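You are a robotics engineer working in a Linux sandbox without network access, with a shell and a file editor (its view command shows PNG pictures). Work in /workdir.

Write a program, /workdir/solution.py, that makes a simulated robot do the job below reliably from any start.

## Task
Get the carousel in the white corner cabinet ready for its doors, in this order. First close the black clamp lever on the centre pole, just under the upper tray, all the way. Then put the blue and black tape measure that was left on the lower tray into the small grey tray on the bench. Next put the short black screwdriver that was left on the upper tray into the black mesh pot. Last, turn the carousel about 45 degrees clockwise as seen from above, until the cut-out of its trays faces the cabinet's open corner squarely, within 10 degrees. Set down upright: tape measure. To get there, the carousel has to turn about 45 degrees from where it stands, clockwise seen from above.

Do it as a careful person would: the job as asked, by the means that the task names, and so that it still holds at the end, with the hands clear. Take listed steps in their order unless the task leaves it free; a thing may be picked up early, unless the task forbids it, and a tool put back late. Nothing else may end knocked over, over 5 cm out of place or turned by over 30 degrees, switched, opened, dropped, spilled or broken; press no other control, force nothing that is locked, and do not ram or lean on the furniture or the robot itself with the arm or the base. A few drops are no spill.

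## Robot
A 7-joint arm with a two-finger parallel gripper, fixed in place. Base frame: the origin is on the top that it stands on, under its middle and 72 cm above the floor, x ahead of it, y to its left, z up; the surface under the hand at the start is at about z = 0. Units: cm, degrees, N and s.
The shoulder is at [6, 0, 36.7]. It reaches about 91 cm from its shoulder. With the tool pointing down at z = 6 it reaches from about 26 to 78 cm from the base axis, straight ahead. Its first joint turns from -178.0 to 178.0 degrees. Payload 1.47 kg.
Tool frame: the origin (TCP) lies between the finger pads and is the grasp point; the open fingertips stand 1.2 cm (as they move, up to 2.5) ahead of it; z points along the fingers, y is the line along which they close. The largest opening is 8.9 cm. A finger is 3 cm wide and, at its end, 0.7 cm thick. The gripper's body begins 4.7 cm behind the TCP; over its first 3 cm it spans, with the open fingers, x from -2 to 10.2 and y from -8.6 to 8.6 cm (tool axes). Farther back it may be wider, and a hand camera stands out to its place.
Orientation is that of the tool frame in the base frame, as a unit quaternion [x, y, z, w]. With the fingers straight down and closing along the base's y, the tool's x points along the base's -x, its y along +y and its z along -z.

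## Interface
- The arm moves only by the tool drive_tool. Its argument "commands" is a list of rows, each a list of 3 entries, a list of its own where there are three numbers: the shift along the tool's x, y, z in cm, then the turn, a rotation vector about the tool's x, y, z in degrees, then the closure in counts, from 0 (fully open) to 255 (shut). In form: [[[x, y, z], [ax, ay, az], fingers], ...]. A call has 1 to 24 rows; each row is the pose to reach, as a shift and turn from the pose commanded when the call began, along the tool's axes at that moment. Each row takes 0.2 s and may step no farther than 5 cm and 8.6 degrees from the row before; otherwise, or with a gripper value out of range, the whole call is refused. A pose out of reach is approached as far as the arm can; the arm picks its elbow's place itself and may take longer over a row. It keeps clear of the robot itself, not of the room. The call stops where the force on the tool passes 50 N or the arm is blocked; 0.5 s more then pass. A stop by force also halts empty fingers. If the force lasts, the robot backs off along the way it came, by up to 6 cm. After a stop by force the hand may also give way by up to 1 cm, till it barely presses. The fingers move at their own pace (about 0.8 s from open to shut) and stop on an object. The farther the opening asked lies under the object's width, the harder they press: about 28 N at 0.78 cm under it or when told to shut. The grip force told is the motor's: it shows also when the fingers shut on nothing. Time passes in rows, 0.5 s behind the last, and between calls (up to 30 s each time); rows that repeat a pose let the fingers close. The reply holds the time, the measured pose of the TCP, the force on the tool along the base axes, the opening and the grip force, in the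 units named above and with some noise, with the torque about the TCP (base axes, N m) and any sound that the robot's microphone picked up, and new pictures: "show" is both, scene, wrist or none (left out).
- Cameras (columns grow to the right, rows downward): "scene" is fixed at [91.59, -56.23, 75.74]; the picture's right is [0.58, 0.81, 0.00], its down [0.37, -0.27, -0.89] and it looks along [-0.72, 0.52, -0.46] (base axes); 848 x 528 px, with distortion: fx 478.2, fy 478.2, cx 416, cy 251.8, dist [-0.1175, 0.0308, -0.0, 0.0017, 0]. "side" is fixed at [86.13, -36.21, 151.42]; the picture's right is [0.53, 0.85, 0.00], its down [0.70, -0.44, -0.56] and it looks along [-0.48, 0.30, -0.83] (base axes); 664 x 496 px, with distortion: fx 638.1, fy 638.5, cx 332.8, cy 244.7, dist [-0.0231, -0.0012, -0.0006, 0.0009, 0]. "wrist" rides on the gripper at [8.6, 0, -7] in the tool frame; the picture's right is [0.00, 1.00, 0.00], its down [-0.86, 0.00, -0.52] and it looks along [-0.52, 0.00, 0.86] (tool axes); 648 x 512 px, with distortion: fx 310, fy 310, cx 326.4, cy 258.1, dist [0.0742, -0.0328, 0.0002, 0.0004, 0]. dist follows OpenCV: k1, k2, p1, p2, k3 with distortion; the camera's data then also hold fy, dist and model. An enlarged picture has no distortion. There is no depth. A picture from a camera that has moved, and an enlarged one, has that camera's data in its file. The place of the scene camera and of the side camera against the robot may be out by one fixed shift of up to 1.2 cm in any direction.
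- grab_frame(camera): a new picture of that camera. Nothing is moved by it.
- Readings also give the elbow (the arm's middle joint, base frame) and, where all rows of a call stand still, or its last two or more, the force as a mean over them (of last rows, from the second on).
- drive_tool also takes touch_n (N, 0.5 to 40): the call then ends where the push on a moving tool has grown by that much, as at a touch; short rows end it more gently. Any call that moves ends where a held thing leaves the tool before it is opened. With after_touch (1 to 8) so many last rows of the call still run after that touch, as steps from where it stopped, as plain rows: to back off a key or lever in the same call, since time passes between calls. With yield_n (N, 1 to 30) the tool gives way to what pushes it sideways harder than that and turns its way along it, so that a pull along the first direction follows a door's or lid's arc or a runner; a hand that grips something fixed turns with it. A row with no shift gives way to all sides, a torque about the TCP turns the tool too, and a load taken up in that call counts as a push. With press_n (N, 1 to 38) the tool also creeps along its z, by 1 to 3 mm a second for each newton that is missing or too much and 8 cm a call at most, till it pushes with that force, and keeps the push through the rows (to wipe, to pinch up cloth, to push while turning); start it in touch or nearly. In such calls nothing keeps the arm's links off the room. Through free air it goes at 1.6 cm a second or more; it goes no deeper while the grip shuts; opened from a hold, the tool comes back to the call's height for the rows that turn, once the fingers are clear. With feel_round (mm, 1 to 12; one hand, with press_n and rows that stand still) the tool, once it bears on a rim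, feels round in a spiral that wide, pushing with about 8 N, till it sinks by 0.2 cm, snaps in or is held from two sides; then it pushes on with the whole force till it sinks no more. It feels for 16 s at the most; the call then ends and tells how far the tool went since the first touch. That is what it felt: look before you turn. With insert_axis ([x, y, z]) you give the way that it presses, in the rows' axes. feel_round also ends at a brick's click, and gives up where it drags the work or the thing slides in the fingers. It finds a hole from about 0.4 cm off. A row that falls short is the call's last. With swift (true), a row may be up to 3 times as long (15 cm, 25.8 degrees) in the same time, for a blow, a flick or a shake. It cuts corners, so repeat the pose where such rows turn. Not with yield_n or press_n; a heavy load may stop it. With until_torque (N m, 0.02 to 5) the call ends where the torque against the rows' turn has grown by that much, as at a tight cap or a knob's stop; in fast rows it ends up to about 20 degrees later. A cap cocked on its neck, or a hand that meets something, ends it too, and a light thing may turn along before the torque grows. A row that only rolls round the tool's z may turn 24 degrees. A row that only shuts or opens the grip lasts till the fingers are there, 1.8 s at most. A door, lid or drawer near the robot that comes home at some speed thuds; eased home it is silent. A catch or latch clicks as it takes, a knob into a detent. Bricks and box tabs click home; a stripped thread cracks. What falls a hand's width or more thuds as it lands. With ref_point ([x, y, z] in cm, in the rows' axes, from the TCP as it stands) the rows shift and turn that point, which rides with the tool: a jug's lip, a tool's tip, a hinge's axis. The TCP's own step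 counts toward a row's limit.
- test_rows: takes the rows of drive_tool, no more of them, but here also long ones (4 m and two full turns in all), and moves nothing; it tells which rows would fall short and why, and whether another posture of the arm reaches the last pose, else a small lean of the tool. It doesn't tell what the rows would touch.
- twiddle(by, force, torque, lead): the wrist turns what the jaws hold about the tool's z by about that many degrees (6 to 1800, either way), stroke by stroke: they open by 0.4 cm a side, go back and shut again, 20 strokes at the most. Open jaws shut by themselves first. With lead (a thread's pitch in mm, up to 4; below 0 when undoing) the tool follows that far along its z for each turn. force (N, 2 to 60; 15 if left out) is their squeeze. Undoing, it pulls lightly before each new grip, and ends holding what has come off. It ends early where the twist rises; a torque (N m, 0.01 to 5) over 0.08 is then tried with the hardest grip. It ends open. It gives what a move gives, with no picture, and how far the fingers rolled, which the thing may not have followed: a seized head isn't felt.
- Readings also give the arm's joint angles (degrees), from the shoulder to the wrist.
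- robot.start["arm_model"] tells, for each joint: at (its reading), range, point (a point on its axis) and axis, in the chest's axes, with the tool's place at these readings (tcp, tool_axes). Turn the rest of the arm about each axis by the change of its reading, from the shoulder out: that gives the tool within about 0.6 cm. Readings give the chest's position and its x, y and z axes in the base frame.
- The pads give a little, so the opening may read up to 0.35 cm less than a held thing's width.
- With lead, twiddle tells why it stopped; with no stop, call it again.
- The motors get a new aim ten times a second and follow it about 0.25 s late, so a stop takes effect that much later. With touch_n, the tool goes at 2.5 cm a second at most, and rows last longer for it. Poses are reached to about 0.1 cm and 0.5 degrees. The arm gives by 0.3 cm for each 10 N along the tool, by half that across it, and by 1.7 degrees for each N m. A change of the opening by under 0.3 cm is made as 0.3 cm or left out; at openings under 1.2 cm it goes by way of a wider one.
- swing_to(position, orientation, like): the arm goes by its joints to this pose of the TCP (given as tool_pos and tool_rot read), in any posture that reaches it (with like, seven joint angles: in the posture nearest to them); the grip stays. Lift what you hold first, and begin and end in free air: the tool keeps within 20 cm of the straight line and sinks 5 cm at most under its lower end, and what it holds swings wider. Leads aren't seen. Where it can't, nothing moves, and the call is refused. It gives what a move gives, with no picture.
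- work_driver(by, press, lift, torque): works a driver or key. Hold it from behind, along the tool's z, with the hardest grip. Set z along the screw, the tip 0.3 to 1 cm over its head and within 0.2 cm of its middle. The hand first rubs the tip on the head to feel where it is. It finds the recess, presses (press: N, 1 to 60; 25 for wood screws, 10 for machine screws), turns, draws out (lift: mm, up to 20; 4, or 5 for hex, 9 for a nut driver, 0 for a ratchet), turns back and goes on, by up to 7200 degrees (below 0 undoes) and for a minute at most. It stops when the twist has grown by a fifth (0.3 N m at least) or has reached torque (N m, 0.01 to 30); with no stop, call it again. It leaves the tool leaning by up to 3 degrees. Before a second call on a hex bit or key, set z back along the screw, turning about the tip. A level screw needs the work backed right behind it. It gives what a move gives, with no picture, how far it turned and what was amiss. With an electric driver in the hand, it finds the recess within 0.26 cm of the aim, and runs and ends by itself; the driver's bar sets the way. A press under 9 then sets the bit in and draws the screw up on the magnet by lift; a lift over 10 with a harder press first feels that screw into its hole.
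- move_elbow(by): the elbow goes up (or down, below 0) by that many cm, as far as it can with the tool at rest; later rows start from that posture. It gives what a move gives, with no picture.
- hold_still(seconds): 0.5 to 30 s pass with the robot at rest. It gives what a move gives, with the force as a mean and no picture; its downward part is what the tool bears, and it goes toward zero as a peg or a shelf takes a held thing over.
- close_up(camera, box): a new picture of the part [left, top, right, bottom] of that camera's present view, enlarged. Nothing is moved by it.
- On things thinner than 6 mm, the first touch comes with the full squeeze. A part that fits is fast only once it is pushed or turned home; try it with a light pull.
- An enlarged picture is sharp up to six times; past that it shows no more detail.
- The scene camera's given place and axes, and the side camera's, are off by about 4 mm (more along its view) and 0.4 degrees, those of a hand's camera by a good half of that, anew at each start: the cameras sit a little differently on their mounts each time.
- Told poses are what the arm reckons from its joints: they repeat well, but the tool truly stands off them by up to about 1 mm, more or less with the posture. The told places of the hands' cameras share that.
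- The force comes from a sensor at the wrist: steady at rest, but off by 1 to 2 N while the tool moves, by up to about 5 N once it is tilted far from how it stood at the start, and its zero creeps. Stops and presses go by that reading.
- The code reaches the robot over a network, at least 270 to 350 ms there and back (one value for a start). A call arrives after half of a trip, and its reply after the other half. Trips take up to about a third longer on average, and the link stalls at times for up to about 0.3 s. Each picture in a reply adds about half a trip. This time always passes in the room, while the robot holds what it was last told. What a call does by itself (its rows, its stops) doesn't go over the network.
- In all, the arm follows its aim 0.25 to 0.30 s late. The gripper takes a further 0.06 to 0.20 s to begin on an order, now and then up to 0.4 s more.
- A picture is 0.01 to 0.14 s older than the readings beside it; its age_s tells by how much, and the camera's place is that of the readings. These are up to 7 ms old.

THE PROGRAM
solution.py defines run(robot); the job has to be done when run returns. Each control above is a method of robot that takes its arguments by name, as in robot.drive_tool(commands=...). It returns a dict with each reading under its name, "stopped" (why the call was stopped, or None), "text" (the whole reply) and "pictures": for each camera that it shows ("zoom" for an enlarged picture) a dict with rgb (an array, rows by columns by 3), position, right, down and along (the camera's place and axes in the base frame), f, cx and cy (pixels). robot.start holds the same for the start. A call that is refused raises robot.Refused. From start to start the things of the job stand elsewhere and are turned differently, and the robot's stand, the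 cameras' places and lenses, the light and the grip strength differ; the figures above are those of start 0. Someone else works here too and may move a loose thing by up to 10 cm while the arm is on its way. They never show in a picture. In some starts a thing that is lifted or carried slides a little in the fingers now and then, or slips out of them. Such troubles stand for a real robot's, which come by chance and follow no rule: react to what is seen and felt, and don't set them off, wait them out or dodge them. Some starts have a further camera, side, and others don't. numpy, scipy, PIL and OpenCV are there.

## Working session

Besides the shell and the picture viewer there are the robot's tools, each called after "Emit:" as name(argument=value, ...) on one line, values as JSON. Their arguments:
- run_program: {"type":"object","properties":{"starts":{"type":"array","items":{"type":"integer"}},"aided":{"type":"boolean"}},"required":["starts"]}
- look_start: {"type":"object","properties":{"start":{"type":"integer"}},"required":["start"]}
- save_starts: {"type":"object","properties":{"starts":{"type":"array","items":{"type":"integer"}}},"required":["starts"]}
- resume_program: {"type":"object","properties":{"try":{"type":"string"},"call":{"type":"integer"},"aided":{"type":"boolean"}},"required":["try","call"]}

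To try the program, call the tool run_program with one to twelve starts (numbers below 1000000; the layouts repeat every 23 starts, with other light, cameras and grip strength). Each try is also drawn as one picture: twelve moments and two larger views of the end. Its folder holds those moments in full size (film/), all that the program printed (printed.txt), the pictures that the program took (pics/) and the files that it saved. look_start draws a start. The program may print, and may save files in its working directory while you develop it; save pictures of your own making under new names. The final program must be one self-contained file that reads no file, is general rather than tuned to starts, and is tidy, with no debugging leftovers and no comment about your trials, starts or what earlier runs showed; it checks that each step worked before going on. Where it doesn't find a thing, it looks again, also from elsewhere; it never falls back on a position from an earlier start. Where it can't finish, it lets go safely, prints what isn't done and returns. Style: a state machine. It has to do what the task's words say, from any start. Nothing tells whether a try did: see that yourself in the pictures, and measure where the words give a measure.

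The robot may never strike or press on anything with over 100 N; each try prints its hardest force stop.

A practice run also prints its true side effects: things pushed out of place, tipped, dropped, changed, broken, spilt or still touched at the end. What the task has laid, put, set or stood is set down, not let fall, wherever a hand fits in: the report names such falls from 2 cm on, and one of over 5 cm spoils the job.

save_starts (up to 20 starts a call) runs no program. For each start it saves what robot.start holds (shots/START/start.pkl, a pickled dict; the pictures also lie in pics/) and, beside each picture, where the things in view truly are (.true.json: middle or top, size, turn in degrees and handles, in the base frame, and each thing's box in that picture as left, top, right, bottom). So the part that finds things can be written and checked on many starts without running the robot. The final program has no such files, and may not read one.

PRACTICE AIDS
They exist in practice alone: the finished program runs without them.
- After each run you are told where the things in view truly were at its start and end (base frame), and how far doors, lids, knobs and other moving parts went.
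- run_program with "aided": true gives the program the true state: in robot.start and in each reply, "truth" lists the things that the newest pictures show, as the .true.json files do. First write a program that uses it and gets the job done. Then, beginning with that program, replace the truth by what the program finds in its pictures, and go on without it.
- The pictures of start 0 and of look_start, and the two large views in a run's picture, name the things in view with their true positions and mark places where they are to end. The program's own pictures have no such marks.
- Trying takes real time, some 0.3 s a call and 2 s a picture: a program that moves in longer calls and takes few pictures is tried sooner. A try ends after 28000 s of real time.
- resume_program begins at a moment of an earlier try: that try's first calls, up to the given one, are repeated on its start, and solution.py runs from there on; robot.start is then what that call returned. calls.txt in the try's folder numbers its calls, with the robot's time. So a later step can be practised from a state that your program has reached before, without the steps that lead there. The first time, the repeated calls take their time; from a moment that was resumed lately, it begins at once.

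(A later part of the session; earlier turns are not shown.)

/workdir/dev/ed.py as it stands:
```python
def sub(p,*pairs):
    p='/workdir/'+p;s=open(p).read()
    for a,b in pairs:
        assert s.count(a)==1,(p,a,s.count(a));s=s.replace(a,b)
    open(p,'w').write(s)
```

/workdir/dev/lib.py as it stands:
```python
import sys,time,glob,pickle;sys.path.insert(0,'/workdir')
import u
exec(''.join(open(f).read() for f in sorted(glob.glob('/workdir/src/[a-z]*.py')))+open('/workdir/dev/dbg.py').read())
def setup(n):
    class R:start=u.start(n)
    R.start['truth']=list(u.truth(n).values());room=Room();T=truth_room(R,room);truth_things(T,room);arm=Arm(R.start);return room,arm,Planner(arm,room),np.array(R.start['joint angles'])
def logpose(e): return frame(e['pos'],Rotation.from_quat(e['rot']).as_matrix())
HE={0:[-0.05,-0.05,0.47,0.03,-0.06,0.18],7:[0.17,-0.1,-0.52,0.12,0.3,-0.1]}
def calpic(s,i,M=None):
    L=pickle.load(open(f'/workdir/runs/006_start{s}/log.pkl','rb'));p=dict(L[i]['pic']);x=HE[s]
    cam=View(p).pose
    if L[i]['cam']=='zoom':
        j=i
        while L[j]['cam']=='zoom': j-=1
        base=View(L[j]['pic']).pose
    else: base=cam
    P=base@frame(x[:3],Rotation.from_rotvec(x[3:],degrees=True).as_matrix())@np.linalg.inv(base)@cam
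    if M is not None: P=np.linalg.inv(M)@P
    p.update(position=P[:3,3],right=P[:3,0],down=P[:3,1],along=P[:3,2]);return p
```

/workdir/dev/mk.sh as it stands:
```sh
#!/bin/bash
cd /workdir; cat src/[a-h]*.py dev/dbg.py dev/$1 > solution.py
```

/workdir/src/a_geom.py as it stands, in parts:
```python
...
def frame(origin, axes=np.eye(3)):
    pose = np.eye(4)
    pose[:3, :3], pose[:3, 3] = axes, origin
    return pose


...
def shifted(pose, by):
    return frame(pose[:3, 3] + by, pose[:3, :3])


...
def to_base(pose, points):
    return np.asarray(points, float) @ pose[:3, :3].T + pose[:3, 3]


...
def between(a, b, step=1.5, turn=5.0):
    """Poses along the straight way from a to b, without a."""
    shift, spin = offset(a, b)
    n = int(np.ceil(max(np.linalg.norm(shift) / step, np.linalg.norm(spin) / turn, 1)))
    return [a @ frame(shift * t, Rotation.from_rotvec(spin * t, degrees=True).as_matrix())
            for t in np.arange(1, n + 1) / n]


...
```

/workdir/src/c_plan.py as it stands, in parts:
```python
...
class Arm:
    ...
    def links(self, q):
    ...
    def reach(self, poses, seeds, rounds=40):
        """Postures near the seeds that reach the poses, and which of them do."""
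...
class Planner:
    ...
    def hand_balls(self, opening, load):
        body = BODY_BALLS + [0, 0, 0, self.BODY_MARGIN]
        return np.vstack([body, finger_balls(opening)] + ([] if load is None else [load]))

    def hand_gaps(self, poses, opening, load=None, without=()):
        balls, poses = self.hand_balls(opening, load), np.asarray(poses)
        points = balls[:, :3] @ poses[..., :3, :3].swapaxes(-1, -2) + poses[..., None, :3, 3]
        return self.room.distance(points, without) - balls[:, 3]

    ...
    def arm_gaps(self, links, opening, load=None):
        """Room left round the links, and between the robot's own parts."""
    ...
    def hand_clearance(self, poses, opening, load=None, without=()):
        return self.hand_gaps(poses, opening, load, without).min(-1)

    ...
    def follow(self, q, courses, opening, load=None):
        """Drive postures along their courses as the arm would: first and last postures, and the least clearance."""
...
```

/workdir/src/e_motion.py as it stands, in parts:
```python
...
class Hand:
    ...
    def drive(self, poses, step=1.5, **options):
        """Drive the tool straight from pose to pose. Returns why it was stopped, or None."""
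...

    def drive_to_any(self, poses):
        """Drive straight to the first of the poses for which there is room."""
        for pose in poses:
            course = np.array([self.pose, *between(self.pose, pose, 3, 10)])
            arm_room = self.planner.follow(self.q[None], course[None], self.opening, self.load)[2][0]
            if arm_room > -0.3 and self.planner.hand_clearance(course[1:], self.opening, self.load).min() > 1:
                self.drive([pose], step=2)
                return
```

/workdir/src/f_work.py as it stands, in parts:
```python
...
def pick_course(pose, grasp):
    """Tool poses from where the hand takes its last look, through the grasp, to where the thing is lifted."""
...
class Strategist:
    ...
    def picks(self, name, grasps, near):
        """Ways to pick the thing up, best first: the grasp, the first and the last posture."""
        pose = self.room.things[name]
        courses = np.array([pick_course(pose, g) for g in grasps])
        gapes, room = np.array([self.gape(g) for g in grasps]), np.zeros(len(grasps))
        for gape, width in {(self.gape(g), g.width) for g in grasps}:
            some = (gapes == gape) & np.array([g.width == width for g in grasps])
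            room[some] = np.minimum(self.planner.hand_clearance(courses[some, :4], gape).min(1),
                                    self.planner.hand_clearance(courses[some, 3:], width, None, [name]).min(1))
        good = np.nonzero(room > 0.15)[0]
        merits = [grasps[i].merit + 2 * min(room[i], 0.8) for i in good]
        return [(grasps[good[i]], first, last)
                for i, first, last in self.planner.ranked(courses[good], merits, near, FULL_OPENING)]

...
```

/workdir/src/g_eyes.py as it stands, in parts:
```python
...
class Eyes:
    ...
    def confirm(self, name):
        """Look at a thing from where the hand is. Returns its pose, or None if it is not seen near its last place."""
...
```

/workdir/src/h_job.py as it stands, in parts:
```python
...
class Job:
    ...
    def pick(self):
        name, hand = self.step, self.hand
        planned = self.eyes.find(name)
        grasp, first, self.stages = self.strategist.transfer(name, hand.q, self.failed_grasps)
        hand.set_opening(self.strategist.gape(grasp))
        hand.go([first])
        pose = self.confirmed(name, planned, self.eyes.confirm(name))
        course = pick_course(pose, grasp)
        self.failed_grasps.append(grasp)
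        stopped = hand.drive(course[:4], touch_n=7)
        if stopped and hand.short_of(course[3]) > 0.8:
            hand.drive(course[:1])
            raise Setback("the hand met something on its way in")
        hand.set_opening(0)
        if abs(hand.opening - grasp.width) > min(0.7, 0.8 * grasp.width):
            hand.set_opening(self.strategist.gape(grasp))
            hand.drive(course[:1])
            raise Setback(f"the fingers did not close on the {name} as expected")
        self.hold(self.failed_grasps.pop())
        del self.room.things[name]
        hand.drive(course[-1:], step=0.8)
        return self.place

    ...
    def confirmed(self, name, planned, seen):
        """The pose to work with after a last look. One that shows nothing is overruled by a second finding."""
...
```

```bash
cd /workdir; awk '/tape: pick/{f=1} f' runs/020_start3/full.txt | cut -c1-190 | head -32; echo; awk '/driver: pick/{f=1} f' runs/020_start14/full.txt | cut -c1-170 | head -62
```

```text
tape: pick
    study True
    cab [21.   69.49] yaw -89.84 turn 44.75 mount [-0.01 -0.1   0.24 -0.16  0.16 -0.28] true [21.2, 69.3] 45.0
    spot tape [ 8.2 37.9 12.8] 74 score 0.96 err [0.29 0.07 0.05] yaw 0.2 tilt 1
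    grasp w 3.2 twist 0 flat False lean 52 cam -1.0 staged False 4.8s
  #51 drive 96.3 1 [30.17, 22.93, 23.36] F [0.2, -0.6, 0.2] w 6.2 0.0  
  #52 swing 99.3 [12, 16, 11, 144, -138, -41, -10] dev 0.7 [20.1, 22.72, 16.33] 6.2 [-0.1, 0.0, 0.3]  
  #53 swing 100.9 [40, -11, 0, 166, -143, -13, -17] dev 3.3 [17.56, 19.67, 14.22] 6.2 [0.2, -0.1, 0.3]  
  #54 swing 102.2 [51, -18, 0, 170, -145, -4, -22] dev 4.5 [16.29, 21.15, 14.47] 6.2 [0.5, -0.4, 0.8]  
  #55 swing 103.7 [70, -25, 5, 170, -145, 5, -23] dev 2.6 [11.16, 29.16, 18.89] 6.2 [0.4, -0.4, 0.3]  
  #56 swing 105.0 [86, -29, 9, 176, -142, 21, -20] dev 2.0 [6.3, 31.05, 19.91] 6.2 [0.6, 0.1, 0.1]  
    spot tape [ 8.1 37.9 12.8] 65 score 0.51 err [0.23 0.1  0.05] yaw -9.1 tilt 1
  #58 drive 107.2 10 [5.25, 31.63, 19.48] F [0.4, -0.1, 0.5] w 6.2 0.1 stopped in row 4: the force on the tool passed its limit at  
  #59 drive 108.5 2 [5.21, 31.52, 19.88] F [0.8, -0.6, 0.0] w 6.2 0.1  
  setback: the hand met something on its way in
tape: pick
  #60 swing 112.0 [54, -16, -4, 173, -111, -22, 38] dev 2.5 [6.64, 25.09, 17.3] 6.2 [0.2, 0.1, 0.0]  
  #61 swing 114.2 [29, -2, -25, 167, -106, -58, 99] dev 2.3 [19.92, 25.1, 27.04] 6.2 [0.5, -0.3, 0.1]  
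  #62 drive 115.7 1 [19.88, 25.11, 27.02] F [0.4, -0.3, 0.3] w 8.88 0.1  
    study True
    cab [21.   69.49] yaw -89.84 turn 45.25 mount [-0.01 -0.1   0.24 -0.16  0.16 -0.28] true [21.2, 69.3] 45.0
    spot tape [ 8.2 37.8 12.8] 75 score 0.96 err [0.35 0.04 0.05] yaw 0.6 tilt 1
    grasp w 3.2 twist 33 flat False lean 45 cam 1.0 staged False 6.5s
  #65 drive 127.2 1 [19.88, 25.11, 27.02] F [0.5, -0.6, 0.3] w 8.88 0.0  
  #66 swing 129.8 [33, 0, -7, 173, -86, -46, 46] dev 3.7 [14.09, 29.59, 21.87] 8.88 [0.4, -0.2, 0.7]  
  #67 swing 131.6 [38, -1, 3, 175, -73, -43, 8] dev 5.8 [10.1, 31.86, 20.75] 8.88 [0.7, -0.2, 0.3]  
    spot tape [ 7.9 38.  12.8] 73 score 0.90 err [-0.01  0.22  0.05] yaw -0.6 tilt 1
  #69 drive 136.5 9 [8.14, 37.43, 15.07] F [0.5, -0.3, 0.3] w 8.88 0.2  
  #70 drive 138.4 1 [8.17, 37.46, 15.19] F [0.3, 0.5, 3.1] w 3.2 24.9  
  #71 drive 140.2 5 [8.02, 37.37, 18.16] F [0.4, 0.0, -2.2] w 3.2 25.3  
tape: place
  #72 swing 144.0 [45, 14, -1, 165, -36, -54, 23] dev 2.6 [25.06, 38.67, 21.84] 3.2 [0.2, -0.8, -1.6]  

driver: pick
  #93 swing 188.1 [-72, -4, 13, 103, 25, 89, -139] dev 0.4 [37.3, -30.9, 44.87] 8.88 [-0.2, 0.1, 1.0]  
  #94 swing 189.6 [-65, -15, 20, 101, 42, 101, -145] dev 4.7 [44.52, -12.01, 55.95] 8.88 [-0.9, 0.1, 1.3]  
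  #95 swing 191.8 [-58, -27, 27, 98, 60, 113, -152] dev 4.8 [42.3, 9.35, 64.16] 8.88 [-1.2, -0.2, 1.9]  
    study True
    cab [64.15 39.07] yaw -134.86 turn 44.45 mount [-0.01  0.03 -0.16 -0.01  0.07 -0.2 ] true [64.0, 39.0] 44.8
    spot driver [43.2 33.2 42.2] -171 score 0.84 err [0.22 0.05 0.  ] yaw -0.2 tilt 0
    grasp w 3.5 twist 0 flat False lean 30 cam -1.0 staged True 3.7s
  #98 drive 199.5 1 [42.3, 9.51, 64.17] F [-1.2, -0.1, 2.1] w 6.48 0.0  
  #99 swing 202.5 [-49, -15, 60, 103, 55, 94, -136] dev 4.5 [41.78, 31.2, 50.94] 6.48 [-1.7, -0.4, 2.1]  
  #100 swing 204.4 [-52, 1, 87, 96, 20, 88, -129] dev 11.3 [38.99, 33.28, 46.29] 6.48 [-0.9, 0.0, 1.0]  
  #101 swing 206.1 [-54, 10, 102, 99, -4, 81, -127] dev 3.3 [40.42, 33.11, 45.26] 6.48 [0.0, -0.1, 0.4]  
  #102 swing 207.5 [-59, 16, 112, 104, -25, 71, -122] dev 0.5 [44.73, 33.03, 46.29] 6.48 [0.4, -0.1, 0.2]  
  #103 swing 209.1 [-63, 27, 127, 113, -49, 71, -114] dev 2.8 [43.12, 33.12, 48.58] 6.48 [0.3, 0.4, 0.2]  
    spot driver [42.5 42.5 42.2] -174 score 0.83 err [0.12 0.06 0.  ] yaw -0.3 tilt 0
  setback: the driver is not where it was
driver: pick
  #106 swing 212.6 [-79, 35, 138, 114, -33, 65, -128] dev 3.6 [41.0, 31.31, 54.6] 6.48 [-0.4, 0.3, 0.6]  
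  #107 swing 213.8 [-87, 36, 141, 106, -24, 73, -137] dev 4.6 [42.27, 25.83, 59.07] 6.48 [-0.2, -0.1, 0.7]  
  #108 swing 215.1 [-94, 36, 143, 99, -16, 81, -146] dev 5.0 [41.63, 20.62, 63.64] 6.48 [-0.5, -0.1, 1.2]  
  #109 swing 216.3 [-97, 36, 143, 91, -13, 88, -152] dev 5.0 [41.2, 16.63, 66.79] 6.48 [-0.2, 0.0, 1.0]  
  #110 drive 217.8 1 [41.2, 16.67, 66.76] F [-0.4, 0.1, 1.2] w 8.88 0.0  
    study True
    cab [64.14 39.01] yaw -134.86 turn 44.45 mount [-0.06 -0.04 -0.22 -0.11  0.08 -0.08] true [64.0, 39.0] 44.8
    spot driver [42.5 42.4 42.2] -175 score 0.81 err [0.13 0.02 0.  ] yaw -1.1 tilt 0
    grasp w 4.95 twist 0 flat False lean 45 cam 1.0 staged True 3.0s
  #113 drive 224.0 1 [41.2, 16.67, 66.76] F [-0.3, 0.1, 1.3] w 6.89 0.0  
  #114 swing 226.4 [-97, 24, 126, 104, 15, 76, -109] dev 2.0 [44.62, 24.04, 54.08] 6.89 [-1.1, -0.1, 1.4]  
  #115 swing 227.8 [-96, 18, 125, 106, 24, 72, -99] dev 6.2 [44.85, 27.75, 51.42] 6.89 [-1.5, -0.2, 1.8]  
  #116 swing 229.2 [-94, 8, 124, 107, 38, 65, -84] dev 7.1 [45.52, 35.32, 49.83] 6.89 [-1.8, 0.0, 1.9]  
    spot driver [42.5 42.4 42.2] -175 score 0.82 err [0.13 0.   0.  ] yaw -0.6 tilt 0
  #118 drive 234.2 9 [44.77, 40.92, 44.22] F [-1.5, -0.5, 2.3] w 6.89 0.1  
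  #119 drive 236.2 1 [44.79, 40.93, 44.26] F [-2.1, -0.9, 2.4] w 5.21 27.6  
  #120 drive 238.1 5 [44.87, 40.94, 47.36] F [-1.6, -0.4, 0.9] w 5.21 27.6  
driver: place
  #121 swing 241.9 [-65, -1, 102, 101, 32, 56, -42] dev 3.5 [46.83, 41.59, 49.64] 5.16 [-0.9, 0.1, 0.7]  
  #122 REFUSED swing_to it found no way there; nothing moved
  setback: swing_to was refused: it found no way there; nothing moved
driver: place
  #123 swing 245.6 [-56, 9, 92, 101, 24, 58, -29] dev 0.2 [49.0, 37.28, 49.84] 5.16 [-1.2, -0.2, 1.0]  
  #124 swing 247.1 [-50, 17, 86, 98, 9, 57, -13] dev 1.2 [53.51, 32.93, 49.13] 5.16 [-0.8, -0.2, 0.8]  
  #125 swing 248.9 [-44, 17, 87, 97, -20, 56, 24] dev 2.5 [55.64, 32.63, 48.83] 5.16 [0.1, 0.3, -0.1]  
  #126 swing 250.3 [-44, 14, 89, 99, -31, 58, 40] dev 2.1 [54.48, 32.74, 48.26] 5.16 [0.2, 0.1, -0.2]  
  #127 swing 251.9 [-40, 7, 97, 102, -42, 63, 68] dev 0.9 [47.32, 38.82, 48.8] 5.16 [0.6, 0.1, -0.6]  
  #128 swing 253.5 [-40, 6, 98, 103, -52, 78, 92] dev 1.2 [48.5, 31.65, 48.47] 5.16 [0.7, 0.4, -1.2]  
  #129 swing 254.7 [-40, 7, 98, 104, -52, 82, 97] dev 1.8 [47.91, 29.69, 47.4] 5.16 [0.9, 0.3, -1.1]  
    changed None
  #131 drive 256.9 2 [47.92, 29.58, 47.36] F [0.8, 0.5, -1.2] w 5.16 27.1  
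  #132 drive 258.8 5 [47.92, 29.67, 45.73] F [0.9, 0.5, -1.1] w 5.16 27.2  
  #133 drive 261.8 18 [47.96, 29.62, 44.39] F [0.8, 0.2, 0.1] w 5.16 26.7 stopped in row 11: the force on the tool changed by as much  
  #134 drive 263.1 1 [47.96, 29.62, 44.38] F [0.8, 0.0, -0.2] w 5.81 0.0  
  #135 drive 265.2 6 [47.83, 29.65, 47.37] F [0.6, -0.1, -1.0] w 5.81 0.1  
driver: pick
  #136 swing 268.6 [-42, 7, 98, 103, -54, 84, 98] dev 0.6 [49.55, 26.71, 47.96] 5.81 [0.9, 0.2, -0.5]  
  #137 swing 269.9 [-49, 8, 98, 103, -46, 89, 98] dev 0.4 [49.41, 21.0, 45.82] 5.81 [0.5, 0.4, -0.1]  
  #138 swing 271.4 [-55, 11, 95, 97, -26, 91, 94] dev 1.7 [48.34, 18.72, 44.86] 5.81 [0.7, 0.0, -0.5]  
  #139 swing 272.9 [-56, 11, 88, 92, -11, 100, 95] dev 1.2 [45.39, 16.67, 45.84] 5.81 [-0.3, -0.2, -0.2]  
  #140 swing 274.7 [-57, 2, 68, 88, 17, 118, 131] dev 0.6 [39.48, 13.69, 50.04] 5.81 [-1.0, -0.4, 1.4]  
  #141 swing 276.3 [-57, -8, 54, 83, 34, 125, 155] dev 0.4 [37.86, 14.42, 57.49] 5.81 [-1.5, -0.5, 1.4]  
  #142 swing 277.6 [-61, -11, 45, 75, 45, 118, 164] dev 0.2 [43.48, 11.68, 66.15] 5.81 [-1.4, -0.3, 1.7]  
  #143 swing 278.7 [-62, -11, 43, 73, 48, 116, 165] dev 0.5 [44.51, 10.73, 68.16] 5.81 [-1.2, 0.0, 1.8]  
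  #144 drive 280.2 1 [44.54, 10.68, 68.12] F [-1.1, -0.2, 1.5] w 8.88 0.1  
```

```bash
cd /workdir/dev; cat > /tmp/a.py <<'E'
import sys;sys.path.insert(0,'/workdir/dev')
from lib import *
np.set_printoptions(precision=1,suppress=True,linewidth=200)
room,arm,pl,q0=setup(3);room.lever_opening=0
M=pickle.load(open('../runs/020_start3/moves.pkl','rb'))
for k,name,args,rep in M:
    if k in(56,58,59):
        q=np.array(rep['joint angles']);P=frame(rep['tool_pos'],Rotation.from_quat(rep['tool_rot']).as_matrix())
        A=pl.arm_gaps(arm.links(q),6.2)[0];G=pl.hand_gaps(P,6.2);B=pl.hand_balls(6.2,None);j=G.argmin()
        nm=(pl.link>0).sum();nf=len(pl.folding[0])
        print(k,q,'room %.1f fold %.1f hand-self %.1f'%(A[:nm].min(),A[nm:nm+nf].min(),A[nm+nf:].min()),'hand %.1f'%G.min(),B[j],to_base(P,B[j,:3]))
        if k==58:
            print(rep['text'][:900]);P0=Pp
            for c in args['commands']:
                Q=P0@frame(c[0],Rotation.from_rotvec(c[1],degrees=True).as_matrix());G=pl.hand_gaps(Q,6.2);qq=arm.reach(Q,qp)[0];A=pl.arm_gaps(arm.links(qq),6.2)[0]
                print('  ',Q[:3,3],'hand %.1f'%G.min(),B[G.argmin()],qq[0],'room %.1f fold %.1f hand-self %.1f'%(A[:nm].min(),A[nm:nm+nf].min(),A[nm+nf:].min()))
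        Pp=P;qp=q
print(arm.low,arm.high)
L=pickle.load(open('../runs/020_start3/log.pkl','rb'));e=[e for e in L if e['n']==57][0]
cv2.imwrite('../m.png',np.hstack([e['pic']['rgb'][...,::-1],cv2.resize(cv2.imread(sorted(glob.glob('../runs/020_start3/film/*'))[4]),(819,512))]));print(sorted(glob.glob('../runs/020_start3/film/*')))
E
OMP_NUM_THREADS=1 python /tmp/a.py
```

```text
56 [  84.1  -29.5   11.   175.3 -142.7   19.8  -19.1] room 0.1 fold 1.0 hand-self 10.4 hand 2.2 [ 0.   6.9 -5.9  1.2] [-1.6 28.4 23.5]
58 [  84.1  -25.9   20.5  174.2 -117.6   26.   -27.8] room -2.0 fold 2.7 hand-self 12.3 hand -0.0 [ 0.   6.9 -5.9  1.2] [-2.9 30.3 23. ]
t: 107.2
tool_pos: [5.25, 31.63, 19.48]
tool_rot: [-0.481, 0.756, 0.238, 0.374]
contact_force: [0.4, -0.1, 0.5]
torque: [-0.05, 0.06, 0.06]
grip_width: 6.2
grasp_force: 0.1
joint angles: [84.1, -25.9, 20.5, 174.2, -117.6, 26.0, -27.8]
elbow: [3.31, -8.19, 65.21]
joints allow a turn about the tool's z of: [210.0, -80.0]
chest position: [0.01, -0.01, 36.7]
chest axes: [[1.0, 0.0, 0.0], [0.0, 1.0, 0.0], [0.0, 0.0, 1.0]]
stops so far: 1, the hardest at 50 N
stopped in row 4: the force on the tool passed its limit at 50 N (the readings are from after the stop); the commanded pose is now the measured one
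   [ 5.7 31.3 19.9] hand 1.1 [ 0.   6.9 -5.9  1.2] [  82.7  -28.8   17.2  175.  -129.1   21.6  -24.1] room -0.7 fold 1.4 hand-self 11.3
   [ 5.1 31.5 19.9] hand 0.1 [ 0.   6.9 -5.9  1.2] [  81.7  -27.9   23.2  174.4 -115.9   23.8  -28.8] room -2.1 fold 2.2 hand-self 12.2
   [ 5.5 32.3 19.2] hand -0.5 [ 0.   6.9 -5.9  1.2] [  82.3  -23.3   21.4  172.7 -120.1   26.6  -25.7] room -2.0 fold 3.1 hand-self 12.8
   [ 5.9 33.  18.6] hand -0.8 [ 0.   6.9 -5.9  1.2] [  82.8  -19.1   19.8  171.1 -123.7   29.1  -23.2] room -1.8 fold 4.0 hand-self 13.4
   [ 6.2 33.8 17.9] hand -1.1 [ 0.   6.9 -5.9  1.2] [  83.2  -15.2   18.3  169.6 -126.8   31.3  -21.1] room -1.5 fold 4.9 hand-self 14.0
   [ 6.6 34.7 17.2] hand -0.6 [ 0.   6.9 -5.9  1.2] [  83.6  -11.1   16.8  167.8 -129.8   33.4  -19.3] room -1.1 fold 5.8 hand-self 14.7
   [ 7.  35.5 16.5] hand 0.3 [ 0.   6.9 -5.9  1.2] [  83.9   -7.3   15.3  166.1 -132.5   35.2  -17.7] room -0.6 fold 6.5 hand-self 15.5
   [ 7.4 36.4 15.7] hand 1.0 [-1.2  3.4  1.7  0.4] [  84.1   -3.8   14.   164.4 -134.9   36.8  -16.3] room -0.1 fold 7.1 hand-self 16.3
   [ 7.8 37.3 15. ] hand 0.8 [-1.2  3.4  1.7  0.4] [  84.4   -0.5   12.6  162.6 -137.    38.2  -15.2] room -0.4 fold 7.8 hand-self 17.1
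   [ 7.8 37.3 15. ] hand 0.8 [-1.2  3.4  1.7  0.4] [  84.4   -0.5   12.6  162.6 -137.    38.2  -15.2] room -0.4 fold 7.8 hand-self 17.1
59 [  83.9  -27.8   20.6  174.7 -115.7   24.7  -29.8] room -2.0 fold 2.5 hand-self 12.2 hand 0.1 [ 0.   6.9 -5.9  1.2] [-3.  30.2 23.4]
[-171. -112. -171.    1. -171.  -91. -171.] [171. 114. 171. 177. 171. 174. 171.]
['../runs/020_start3/film/00_0s.png', '../runs/020_start3/film/01_14s.png', '../runs/020_start3/film/02_31s.png', '../runs/020_start3/film/03_58s.png', '../runs/020_start3/film/04_82s.png', '../runs/020_start3/film/05_102s.png', '../runs/020_start3/film/06_137s.png', '../runs/020_start3/film/07_163s.png', '../runs/020_start3/film/08_193s.png', '../runs/020_start3/film/09_229s.png', '../runs/020_start3/film/10_269s.png', '../runs/020_start3/film/11_306s.png']
```

View /workdir/m.png

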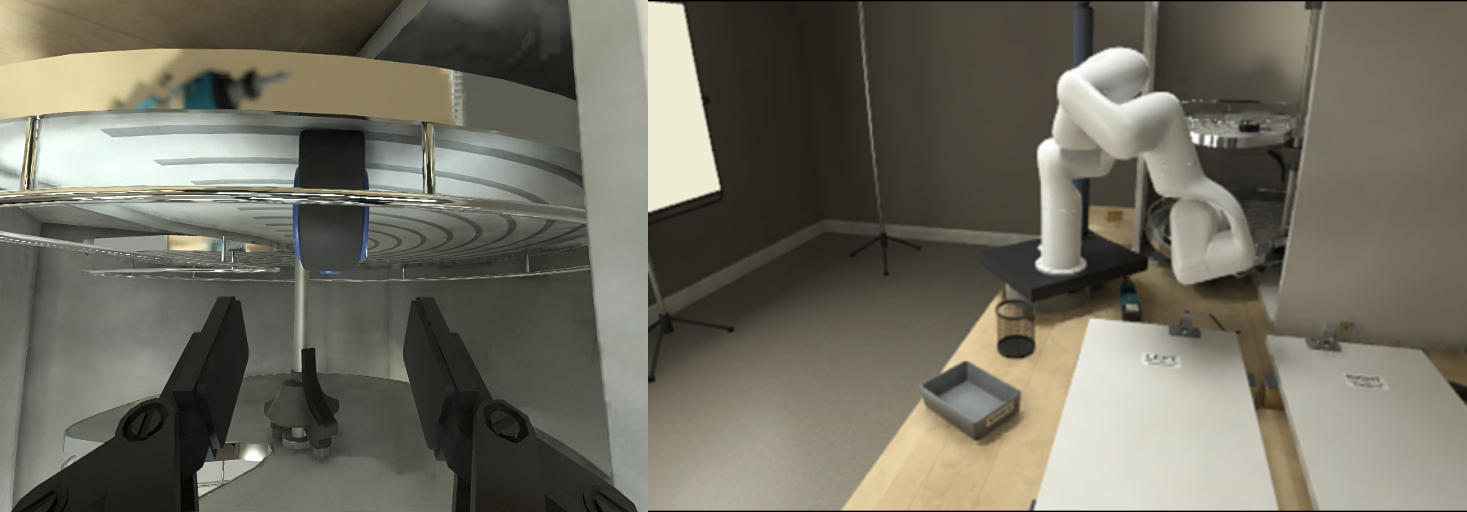

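```bash
cd /workdir/dev; python - <<'E'
from ed import sub
sub('src/h_job.py',
('''        pose = self.confirmed(name, planned, self.eyes.confirm(name))
        course = pick_course(pose, grasp)
''','''        shift = self.confirmed(name, planned, self.eyes.confirm(name))[:3, 3] - planned[:3, 3]
        courses = [pick_course(shifted(planned, share * shift), grasp) for share in (1, 0.5, 0)]
        course = next((c for c in courses if hand.has_room([hand.pose, *c[:4]], 0.05, [name])), courses[-1])
'''))
sub('src/e_motion.py',
('''    def drive_to_any(self, poses):
        """Drive straight to the first of the poses for which there is room."""
        for pose in poses:
            course = np.array([self.pose, *between(self.pose, pose, 3, 10)])
            arm_room = self.planner.follow(self.q[None], course[None], self.opening, self.load)[2][0]
            if arm_room > -0.3 and self.planner.hand_clearance(course[1:], self.opening, self.load).min() > 1:
                self.drive([pose], step=2)
                return
''','''    def has_room(self, course, margin, without=()):
        """Whether the arm and the hand can drive a course that begins where they are."""
        course = np.array(course)
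        arm_room = self.planner.follow(self.q[None], course[None], self.opening, self.load)[2][0]
        return arm_room > -0.4 and self.planner.hand_clearance(course[1:], self.opening, self.load, without).min() > margin

    def drive_to_any(self, poses):
        """Drive straight to the first of the poses for which there is room."""
        for pose in poses:
            if self.has_room([self.pose, *between(self.pose, pose, 3, 10)], 1.0):
                self.drive([pose], step=2)
                return
'''))
sub('src/f_work.py',
('''        merits = [grasps[i].merit + 2 * min(room[i], 0.8) for i in good]
''','''        camera_low = np.minimum(courses[:, 0, 2, 0], 0) * (name == "tape")
        merits = [grasps[i].merit + 2 * min(room[i], 0.8) + camera_low[i] for i in good]
'''))
E
cat v27.py | head -30
```

```text
# tape search on all logged wrist pictures: best true score/err and best false score
from lib import *
np.set_printoptions(precision=2,suppress=True,linewidth=200)
name=sys.argv[1];key=NAMES[name];rows=[]
for r in sorted(glob.glob('../runs/01[36]_start*')):
    n=int(r.split('start')[1]);room,arm,pl,q=setup(n)
    L=pickle.load(open(r+'/log.pkl','rb'));seen=[]
    for i,e in enumerate(L):
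        if e['cam']!='wrist' or 'pos' not in e or e['w']<6: continue
        if any(np.linalg.norm(np.array(e['pos'])-p)<1 for p in seen): continue
        seen.append(np.array(e['pos']))
        T={t['name']:t for t in e['truth'] or []}
        if 'carousel' in T: room.turn=T['carousel']['now']
        v=View(e['pic']);fb=finger_balls(e['w']);v.hide(np.column_stack([to_base(logpose(e),fb[:,:3]),fb[:,3]+.35]))
        F=Finder(name,v);fits=F.search(room,LEVELS,v.eye+30*v.pose[:3,2],55);fits=[F.refine(f) for f in fits[:4]]
        P=truth_pose(T[key],name) if key in T else None
        err=[np.linalg.norm(f[:3,3]-P[:3,3]) if P is not None else 99 for f in fits];sc=[F.score(f) for f in fits]
        tr=[(round(s,2),round(x,2),k) for k,(s,x) in enumerate(zip(sc,err)) if x<1.5][:1];fa=[(round(s,2),round(x),f[:3,3].round().tolist()) for s,x,f in zip(sc,err,fits) if x>=1.5][:1]
        vis=F.shares_in_sight(P[None])[0] if P is not None else 0
        rows.append((r[8:],i,vis,P[2,3] if P is not None else -1,np.linalg.norm(P[:3,3]-v.eye) if P is not None else 0,tr[0] if tr else (0,9,9),fa[0] if fa else (0,0,0)))
f=lambda x:str(x).replace('np.float64','')
for lo,hi in((30,50),(10,16),(0,6)):
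    R=[x for x in rows if x[2]>.9 and lo<x[3]<hi and 14<x[4]<50]
    print('z',lo,'scores',np.sort([x[5][0] for x in R]));print('  err',np.sort([x[5][1] for x in R]));print('  notfirst',f([(x[0],x[1]) for x in R if x[5][2]>0]))
print('false',f(sorted([(x[6],x[0],x[1]) for x in rows if x[6][1]>6],reverse=True)[:8]))
```

```bash
cd /workdir/dev; sed -i "s#'../runs/01\[36\]_start\*'#sys.argv[2]#; s#tr=\[(round(s,2),round(x,2),k) for k,(s,x) in enumerate(zip(sc,err)) if x<1.5\]#tr=[(round(s,2),round(x,2),k+100*(fits[k][2,2]<.9)) for k,(s,x) in enumerate(zip(sc,err)) if x<1.5]#" v27.py; (OMP_NUM_THREADS=1 python v27.py tape '../runs/020_start*' > /tmp/v27.txt 2>&1 &); cd ..; bash dev/mk.sh run.py
```

```text
(no output)
```

Emit:
run_program(starts=[39,40,42,43,44,45,32,34], aided=true)

```text
start 39: the program ran to its end; ended at 211 s after 91 calls; force stops 0; side effects: tape tipped; tape measure was let fall 4 cm into its place; picture: runs/021_start39/film.png
truly, at the start (base frame, cm): tray clamp lever middle [21.2, 55.9, 30.8], turned to 70.0 degrees (shut 0.0, open 70.0); tape measure middle [16.1, 45.2, 12.7], turned 116.0 degrees; grey fittings tray top [41.1, -32.6, 0.3], turned -129.0 degrees; stubby screwdriver middle [16.0, 35.4, 42.6], turned 155.0 degrees; pen pot middle [22.2, -15.1, 4.9], turned -82.0 degrees; carousel middle [25.9, 64.3, 16.2], turned to 45.0 degrees (shut 0.0, open 360.0); upper left door holder middle [31.2, 41.2, 82.1], turned to 18.0 degrees (shut 0.0, open 19.0); upper right door holder middle [49.3, 59.3, 82.1], turned to 18.0 degrees (shut 0.0, open 19.0)
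truly, at the end (base frame, cm): tray clamp lever middle [24.9, 59.2, 31.4], turned to 0.1 degrees (shut 0.0, open 70.0); tape measure middle [28.1, 39.5, 11.0], turned 118.0 degrees; grey fittings tray top [41.1, -32.6, 0.3], turned -129.0 degrees; stubby screwdriver middle [15.9, 35.4, 42.6], turned 155.0 degrees; pen pot middle [22.2, -15.1, 4.9], turned -82.0 degrees; carousel middle [25.9, 64.3, 16.2], turned to 44.8 degrees (shut 0.0, open 360.0); screwdriver reverse button middle [21.1, 8.2, 4.3], slid to -0.0 (shut 0.0, open 0.3); screwdriver forward button middle [19.4, 9.5, 4.3], slid to -0.0 (shut 0.0, open 0.3); cordless screwdriver middle [23.0, 6.8, 2.1], turned 53.0 degrees; screwdriver battery middle [29.0, 2.2, 2.1], turned 53.0 degrees; hex key middle [43.1, 19.1, 0.3], turned -25.0 degrees; screwdriver bit holder middle [15.3, 12.6, 2.1], turned to 0.0 degrees (shut 0.0, open 360.0); lower left door holder middle [31.1, 41.2, 5.4], turned to 18.0 degrees (shut 0.0, open 19.0); padded batten middle [53.4, -10.9, 2.3], turned -46.0 degrees
truly, parts that move: tray clamp lever turns from 0 (shut) to 70 (open) degrees: 70 at the start, 0.1 to 70 on the way, 0.1 at the end; carousel turns from 0 (shut) to 360 (open) degrees: 45 at the start, 44.6 to 45 on the way, 44.8 at the end; upper left door holder turns from 0 (shut) to 19 (open) degrees: 18 at the start, 18 to 18 on the way, 18 at the end; upper right door holder turns from 0 (shut) to 19 (open) degrees: 18 at the start, 18 to 18 on the way, 18 at the end; screwdriver reverse button slides from 0 (shut) to 3 (open) mm: -0 at the start, -0 to -0 on the way, -0 at the end; screwdriver forward button slides from 0 (shut) to 3 (open) mm: -0 at the start, -0 to -0 on the way, -0 at the end; screwdriver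 bit holder turns from 0 (shut) to 360 (open) degrees: 0 at the start, 0 to 0 on the way, 0 at the end; lower left door holder turns from 0 (shut) to 19 (open) degrees: 18 at the start, 18 to 18 on the way, 18 at the end
  setback: the held thing left the fingers
  setback: the held thing left the fingers
  setback: no way was found to move the tape
  setback: no way was found to move the tape
  setback: no way was found to move the tape
  setback: no way was found to move the tape
  setback: no way was found to move the tape
  setback: no way was found to move the tape
Not done: putting the tape measure into the grey tray; putting the screwdriver into the pot; turning the carousel square

start 40: the program ran to its end; ended at 328 s after 174 calls; force stops 0; side effects: none; picture: runs/021_start40/film.png
truly, at the start (base frame, cm): tray clamp lever middle [21.2, 55.9, 30.8], turned to 70.0 degrees (shut 0.0, open 70.0); tape measure middle [18.3, 42.6, 12.7], turned 90.0 degrees; grey fittings tray top [40.8, -38.2, 0.3], turned -93.0 degrees; stubby screwdriver middle [32.1, 40.2, 42.6], turned -35.0 degrees; pen pot middle [18.7, -30.3, 4.9], turned 86.0 degrees; carousel middle [25.9, 64.3, 16.2], turned to 45.0 degrees (shut 0.0, open 360.0); upper left door holder middle [31.2, 41.2, 82.1], turned to 18.0 degrees (shut 0.0, open 19.0)
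truly, at the end (base frame, cm): tray clamp lever middle [23.8, 62.5, 31.4], turned to 0.0 degrees (shut 0.0, open 70.0); tape measure middle [38.4, -38.1, 3.7], turned -3.0 degrees; grey fittings tray top [40.8, -38.2, 0.3], turned -93.0 degrees; stubby screwdriver middle [18.0, -30.5, 5.2], turned 12.0 degrees; pen pot middle [18.6, -30.3, 4.9], turned 86.0 degrees; carousel middle [28.0, 65.3, 16.2], turned to 0.2 degrees (shut 0.0, open 360.0); upper right door holder middle [41.4, 44.7, 82.1], turned to 0.2 degrees (shut 0.0, open 19.0)
truly, parts that move: tray clamp lever turns from 0 (shut) to 70 (open) degrees: 70 at the start, -0 to 70 on the way, 0 at the end; carousel turns from 0 (shut) to 360 (open) degrees: 45 at the start, 0.2 to 45.5 on the way, 0.2 at the end; upper left door holder turns from 0 (shut) to 19 (open) degrees: 18 at the start, 0.2 to 18 on the way, 0.2 at the end; upper right door holder turns from 0 (shut) to 19 (open) degrees: 18 at the start, 0.2 to 18 on the way, 0.2 at the end; upper carousel tray slides from 0 (shut) to 120 (open) mm: -70 at the start, -70 to -70 on the way, -70 at the end; screwdriver reverse button slides from 0 (shut) to 3 (open) mm: -0 at the start, -0 to -0 on the way, -0 at the end; screwdriver forward button slides from 0 (shut) to 3 (open) mm: -0 at the start, -0 to -0 on the way, -0 at the end; screwdriver bit holder turns from 0 (shut) to 360 (open) degrees: 0 at the start, 0 to 0 on the way, 0 at the end
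The job is done.

start 42: the program ran to its end; ended at 291 s after 153 calls; force stops 0; side effects: none; picture: runs/021_start42/film.png
truly, at the start (base frame, cm): tray clamp lever middle [14.2, 63.0, 30.8], turned to 70.0 degrees (shut 0.0, open 70.0); tape measure middle [20.4, 38.0, 12.7], turned -66.0 degrees; grey fittings tray top [26.0, -34.1, 0.3], turned -46.0 degrees; stubby screwdriver middle [20.0, 51.1, 42.6], turned 125.0 degrees; pen pot middle [19.8, -15.7, 4.9], turned 112.0 degrees; carousel middle [18.8, 71.3, 16.2], turned to 45.0 degrees (shut 0.0, open 360.0); upper left door holder middle [24.1, 48.3, 82.1], turned to 18.0 degrees (shut 0.0, open 19.0)
truly, at the end (base frame, cm): tray clamp lever middle [16.7, 69.5, 31.4], turned to 0.0 degrees (shut 0.0, open 70.0); tape measure middle [25.9, -34.1, 3.7], turned 29.0 degrees; grey fittings tray top [26.0, -34.1, 0.3], turned -46.0 degrees; stubby screwdriver middle [18.9, -15.1, 5.2], turned -34.0 degrees; pen pot middle [19.8, -15.7, 4.9], turned 112.0 degrees; carousel middle [21.0, 72.4, 16.2], turned to 0.1 degrees (shut 0.0, open 360.0); upper left door holder middle [8.2, 51.7, 82.1], turned to 0.2 degrees (shut 0.0, open 19.0); upper right door holder middle [34.3, 51.7, 82.1], turned to 0.2 degrees (shut 0.0, open 19.0)
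truly, parts that move: tray clamp lever turns from 0 (shut) to 70 (open) degrees: 70 at the start, 0 to 70 on the way, 0 at the end; carousel turns from 0 (shut) to 360 (open) degrees: 45 at the start, 0.1 to 45 on the way, 0.1 at the end; upper left door holder turns from 0 (shut) to 19 (open) degrees: 18 at the start, 0.2 to 18 on the way, 0.2 at the end; upper carousel tray slides from 0 (shut) to 120 (open) mm: -70 at the start, -70 to -70 on the way, -70 at the end; screwdriver reverse button slides from 0 (shut) to 3 (open) mm: -0 at the start, -0 to -0 on the way, -0 at the end; lower left door holder turns from 0 (shut) to 19 (open) degrees: 18 at the start, 0.2 to 18 on the way, 0.2 at the end; screwdriver forward button slides from 0 (shut) to 3 (open) mm: -0 at the start, -0 to -0 on the way, -0 at the end; screwdriver bit holder turns from 0 (shut) to 360 (open) degrees: 0 at the start, 0 to 0 on the way, 0 at the end
The job is done.

start 43: the program ran to its end; ended at 351 s after 186 calls; force stops 0; side effects: none; picture: runs/021_start43/film.png
truly, at the start (base frame, cm): tray clamp lever middle [14.2, 63.0, 30.8], turned to 70.0 degrees (shut 0.0, open 70.0); tape measure middle [17.2, 57.4, 12.7], turned 150.0 degrees; grey fittings tray top [32.4, -31.5, 0.3], turned -179.0 degrees; stubby screwdriver middle [7.1, 56.4, 42.6], turned 118.0 degrees; pen pot middle [10.6, -20.8, 4.9], turned 125.0 degrees; carousel middle [18.9, 71.3, 16.2], turned to 45.0 degrees (shut 0.0, open 360.0)
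truly, at the end (base frame, cm): tray clamp lever middle [16.7, 69.5, 31.4], turned to 0.0 degrees (shut 0.0, open 70.0); tape measure middle [32.3, -28.8, 3.7], turned 152.0 degrees; grey fittings tray top [32.4, -31.5, 0.3], turned -179.0 degrees; stubby screwdriver middle [10.7, -20.9, 3.8], turned -157.0 degrees; pen pot middle [10.7, -20.7, 4.9], turned 125.0 degrees; carousel middle [21.0, 72.4, 16.2], turned to 0.1 degrees (shut 0.0, open 360.0); upper left door holder middle [8.2, 51.7, 82.1], turned to 0.2 degrees (shut 0.0, open 19.0); upper right door holder middle [34.3, 51.7, 82.1], turned to 0.2 degrees (shut 0.0, open 19.0)
truly, parts that move: tray clamp lever turns from 0 (shut) to 70 (open) degrees: 70 at the start, 0 to 70 on the way, 0 at the end; carousel turns from 0 (shut) to 360 (open) degrees: 45 at the start, 0.1 to 45 on the way, 0.1 at the end; upper left door holder turns from 0 (shut) to 19 (open) degrees: 18 at the start, 0.2 to 18 on the way, 0.2 at the end; upper right door holder turns from 0 (shut) to 19 (open) degrees: 18 at the start, 0.2 to 18 on the way, 0.2 at the end; upper carousel tray slides from 0 (shut) to 120 (open) mm: -70 at the start, -70 to -70 on the way, -70 at the end; screwdriver reverse button slides from 0 (shut) to 3 (open) mm: -0 at the start, -0 to -0 on the way, -0 at the end; screwdriver forward button slides from 0 (shut) to 3 (open) mm: -0 at the start, -0 to -0 on the way, -0 at the end; lower left door holder turns from 0 (shut) to 19 (open) degrees: 18 at the start, 0.2 to 18 on the way, 0.2 at the end
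  setback: the fingers did not close on the driver as expected
The job is done.

start 44: the program ran to its end; ended at 285 s after 149 calls; force stops 0; side effects: none; picture: runs/021_start44/film.png
truly, at the start (base frame, cm): tray clamp lever middle [21.2, 55.9, 30.8], turned to 70.0 degrees (shut 0.0, open 70.0); tape measure middle [17.9, 42.0, 12.7], turned -61.0 degrees; grey fittings tray top [36.2, -31.9, 0.3], turned -101.0 degrees; stubby screwdriver middle [22.0, 45.4, 42.6], turned 132.0 degrees; pen pot middle [17.4, -16.5, 4.9], turned -169.0 degrees; carousel middle [25.9, 64.3, 16.2], turned to 45.0 degrees (shut 0.0, open 360.0); upper left door holder middle [31.2, 41.2, 82.1], turned to 18.0 degrees (shut 0.0, open 19.0)
truly, at the end (base frame, cm): tray clamp lever middle [23.8, 62.5, 31.4], turned to 0.0 degrees (shut 0.0, open 70.0); tape measure middle [33.9, -31.5, 3.7], turned -101.0 degrees; stubby screwdriver middle [17.5, -17.0, 3.9], turned -158.0 degrees; pen pot middle [17.5, -16.5, 4.9], turned -169.0 degrees; carousel middle [28.0, 65.3, 16.2], turned to 0.1 degrees (shut 0.0, open 360.0); upper right door holder middle [41.4, 44.7, 82.1], turned to 0.2 degrees (shut 0.0, open 19.0); upper left door holder middle [15.2, 44.6, 82.1], turned to 0.2 degrees (shut 0.0, open 19.0)
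truly, parts that move: tray clamp lever turns from 0 (shut) to 70 (open) degrees: 70 at the start, 0 to 70 on the way, 0 at the end; carousel turns from 0 (shut) to 360 (open) degrees: 45 at the start, 0.1 to 45 on the way, 0.1 at the end; upper left door holder turns from 0 (shut) to 19 (open) degrees: 18 at the start, 0.2 to 18 on the way, 0.2 at the end; upper right door holder turns from 0 (shut) to 19 (open) degrees: 18 at the start, 0.2 to 18 on the way, 0.2 at the end; screwdriver reverse button slides from 0 (shut) to 3 (open) mm: -0 at the start, -0 to -0 on the way, -0 at the end; screwdriver forward button slides from 0 (shut) to 3 (open) mm: -0 at the start, -0 to -0 on the way, -0 at the end; screwdriver bit holder turns from 0 (shut) to 360 (open) degrees: 0 at the start, 0 to 0 on the way, 0 at the end; lower left door holder turns from 0 (shut) to 19 (open) degrees: 18 at the start, 0.2 to 18 on the way, 0.2 at the end
The job is done.

start 45: the program ran to its end; ended at 394 s after 197 calls; force stops 0; side effects: tray spare was pushed out of place; picture: runs/021_start45/film.png
truly, at the start (base frame, cm): tray clamp lever middle [14.2, 63.0, 30.8], turned to 70.0 degrees (shut 0.0, open 70.0); tape measure middle [5.8, 42.8, 12.7], turned 11.0 degrees; grey fittings tray top [26.8, -35.6, 0.3], turned 141.0 degrees; stubby screwdriver middle [16.4, 47.9, 42.6], turned -53.0 degrees; pen pot middle [24.0, -17.0, 4.9], turned -102.0 degrees; carousel middle [18.9, 71.3, 16.2], turned to 45.0 degrees (shut 0.0, open 360.0)
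truly, at the end (base frame, cm): tray clamp lever middle [16.7, 69.5, 31.4], turned to 0.0 degrees (shut 0.0, open 70.0); tape measure middle [25.6, -38.1, 3.7], turned -51.0 degrees; stubby screwdriver middle [23.5, -17.5, 5.1], turned 33.0 degrees; pen pot middle [23.9, -17.1, 4.9], turned -102.0 degrees; carousel middle [21.0, 72.4, 16.2], turned to 0.1 degrees (shut 0.0, open 360.0); upper left door holder middle [8.2, 51.7, 82.1], turned to 0.2 degrees (shut 0.0, open 19.0); upper right door holder middle [34.3, 51.7, 82.1], turned to 0.2 degrees (shut 0.0, open 19.0)
truly, parts that move: tray clamp lever turns from 0 (shut) to 70 (open) degrees: 70 at the start, -0 to 70 on the way, 0 at the end; carousel turns from 0 (shut) to 360 (open) degrees: 45 at the start, 0.1 to 45 on the way, 0.1 at the end; upper left door holder turns from 0 (shut) to 19 (open) degrees: 18 at the start, 0.2 to 18 on the way, 0.2 at the end; upper carousel tray slides from 0 (shut) to 120 (open) mm: -70 at the start, -70 to -70 on the way, -70 at the end; screwdriver reverse button slides from 0 (shut) to 3 (open) mm: -0 at the start, -0 to -0 on the way, -0 at the end; lower left door holder turns from 0 (shut) to 19 (open) degrees: 18 at the start, 0.2 to 18 on the way, 0.2 at the end; screwdriver forward button slides from 0 (shut) to 3 (open) mm: -0 at the start, -0 to -0 on the way, -0 at the end; lower right door holder turns from 0 (shut) to 19 (open) degrees: 18 at the start, 18 to 18 on the way, 18 at the end
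  setback: the held thing left the fingers
The job is done.

start 32: the program ran to its end; ended at 354 s after 188 calls; force stops 0; side effects: none; picture: runs/021_start32/film.png
truly, at the start (base frame, cm): tray clamp lever middle [14.2, 63.0, 30.8], turned to 70.0 degrees (shut 0.0, open 70.0); tape measure middle [18.1, 43.2, 12.7], turned 91.0 degrees; grey fittings tray top [32.7, -24.7, 0.3], turned -141.0 degrees; stubby screwdriver middle [21.1, 42.6, 42.6], turned -146.0 degrees; pen pot middle [13.6, -19.2, 4.9], turned 131.0 degrees; carousel middle [18.9, 71.3, 16.2], turned to 45.0 degrees (shut 0.0, open 360.0); upper left door holder middle [24.2, 48.3, 82.1], turned to 18.0 degrees (shut 0.0, open 19.0)
truly, at the end (base frame, cm): tray clamp lever middle [16.7, 69.5, 31.4], turned to 0.0 degrees (shut 0.0, open 70.0); tape measure middle [34.3, -26.8, 3.7], turned 24.0 degrees; stubby screwdriver middle [13.6, -19.3, 3.9], turned -177.0 degrees; pen pot middle [13.7, -19.3, 4.9], turned 131.0 degrees; carousel middle [21.0, 72.4, 16.2], turned to 0.1 degrees (shut 0.0, open 360.0); upper right door holder middle [34.3, 51.7, 82.1], turned to 0.2 degrees (shut 0.0, open 19.0); upper left door holder middle [8.2, 51.7, 82.1], turned to 0.2 degrees (shut 0.0, open 19.0)
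truly, parts that move: tray clamp lever turns from 0 (shut) to 70 (open) degrees: 70 at the start, 0 to 70 on the way, 0 at the end; carousel turns from 0 (shut) to 360 (open) degrees: 45 at the start, 0.1 to 45 on the way, 0.1 at the end; upper left door holder turns from 0 (shut) to 19 (open) degrees: 18 at the start, 0.2 to 18 on the way, 0.2 at the end; upper carousel tray slides from 0 (shut) to 120 (open) mm: -70 at the start, -70 to -70 on the way, -70 at the end; screwdriver reverse button slides from 0 (shut) to 3 (open) mm: -0 at the start, -0 to -0 on the way, -0 at the end; lower left door holder turns from 0 (shut) to 19 (open) degrees: 18 at the start, 0.2 to 18 on the way, 0.2 at the end; screwdriver forward button slides from 0 (shut) to 3 (open) mm: -0 at the start, -0 to -0 on the way, -0 at the end; screwdriver bit holder turns from 0 (shut) to 360 (open) degrees: 0 at the start, 0 to 0 on the way, 0 at the end
    inhand [-0.66  0.04  0.19] !!! slid
The job is done.

start 34: the program ran to its end; ended at 324 s after 163 calls; force stops 0; side effects: none; picture: runs/021_start34/film.png
truly, at the start (base frame, cm): tray clamp lever middle [17.7, 59.4, 30.8], turned to 70.0 degrees (shut 0.0, open 70.0); tape measure middle [17.3, 33.2, 12.7], turned 45.0 degrees; grey fittings tray top [40.8, -35.8, 0.3], turned 50.0 degrees; stubby screwdriver middle [14.5, 38.5, 42.6], turned 16.0 degrees; pen pot middle [17.9, -24.0, 4.9], turned -93.0 degrees; carousel middle [22.4, 67.8, 16.2], turned to 45.0 degrees (shut 0.0, open 360.0); upper left door holder middle [27.7, 44.7, 82.1], turned to 18.0 degrees (shut 0.0, open 19.0)
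truly, at the end (base frame, cm): tray clamp lever middle [20.2, 66.0, 31.4], turned to 0.0 degrees (shut 0.0, open 70.0); tape measure middle [42.7, -37.3, 3.7], turned -116.0 degrees; grey fittings tray top [40.8, -35.8, 0.3], turned 50.0 degrees; stubby screwdriver middle [17.2, -24.3, 5.2], turned 32.0 degrees; pen pot middle [17.9, -24.0, 4.9], turned -93.0 degrees; carousel middle [24.5, 68.9, 16.2], turned to 0.1 degrees (shut 0.0, open 360.0); upper left door holder middle [11.7, 48.1, 82.1], turned to 0.2 degrees (shut 0.0, open 19.0); upper right door holder middle [37.8, 48.2, 82.1], turned to 0.2 degrees (shut 0.0, open 19.0)
truly, parts that move: tray clamp lever turns from 0 (shut) to 70 (open) degrees: 70 at the start, 0 to 70 on the way, 0 at the end; carousel turns from 0 (shut) to 360 (open) degrees: 45 at the start, 0.1 to 45 on the way, 0.1 at the end; upper left door holder turns from 0 (shut) to 19 (open) degrees: 18 at the start, 0.2 to 18 on the way, 0.2 at the end; upper right door holder turns from 0 (shut) to 19 (open) degrees: 18 at the start, 0.2 to 18 on the way, 0.2 at the end; upper carousel tray slides from 0 (shut) to 120 (open) mm: -70 at the start, -70 to -70 on the way, -70 at the end; screwdriver reverse button slides from 0 (shut) to 3 (open) mm: -0 at the start, -0 to -0 on the way, -0 at the end; screwdriver forward button slides from 0 (shut) to 3 (open) mm: -0 at the start, -0 to -0 on the way, -0 at the end; screwdriver bit holder turns from 0 (shut) to 360 (open) degrees: 0 at the start, 0 to 0 on the way, 0 at the end
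The job is done.
```

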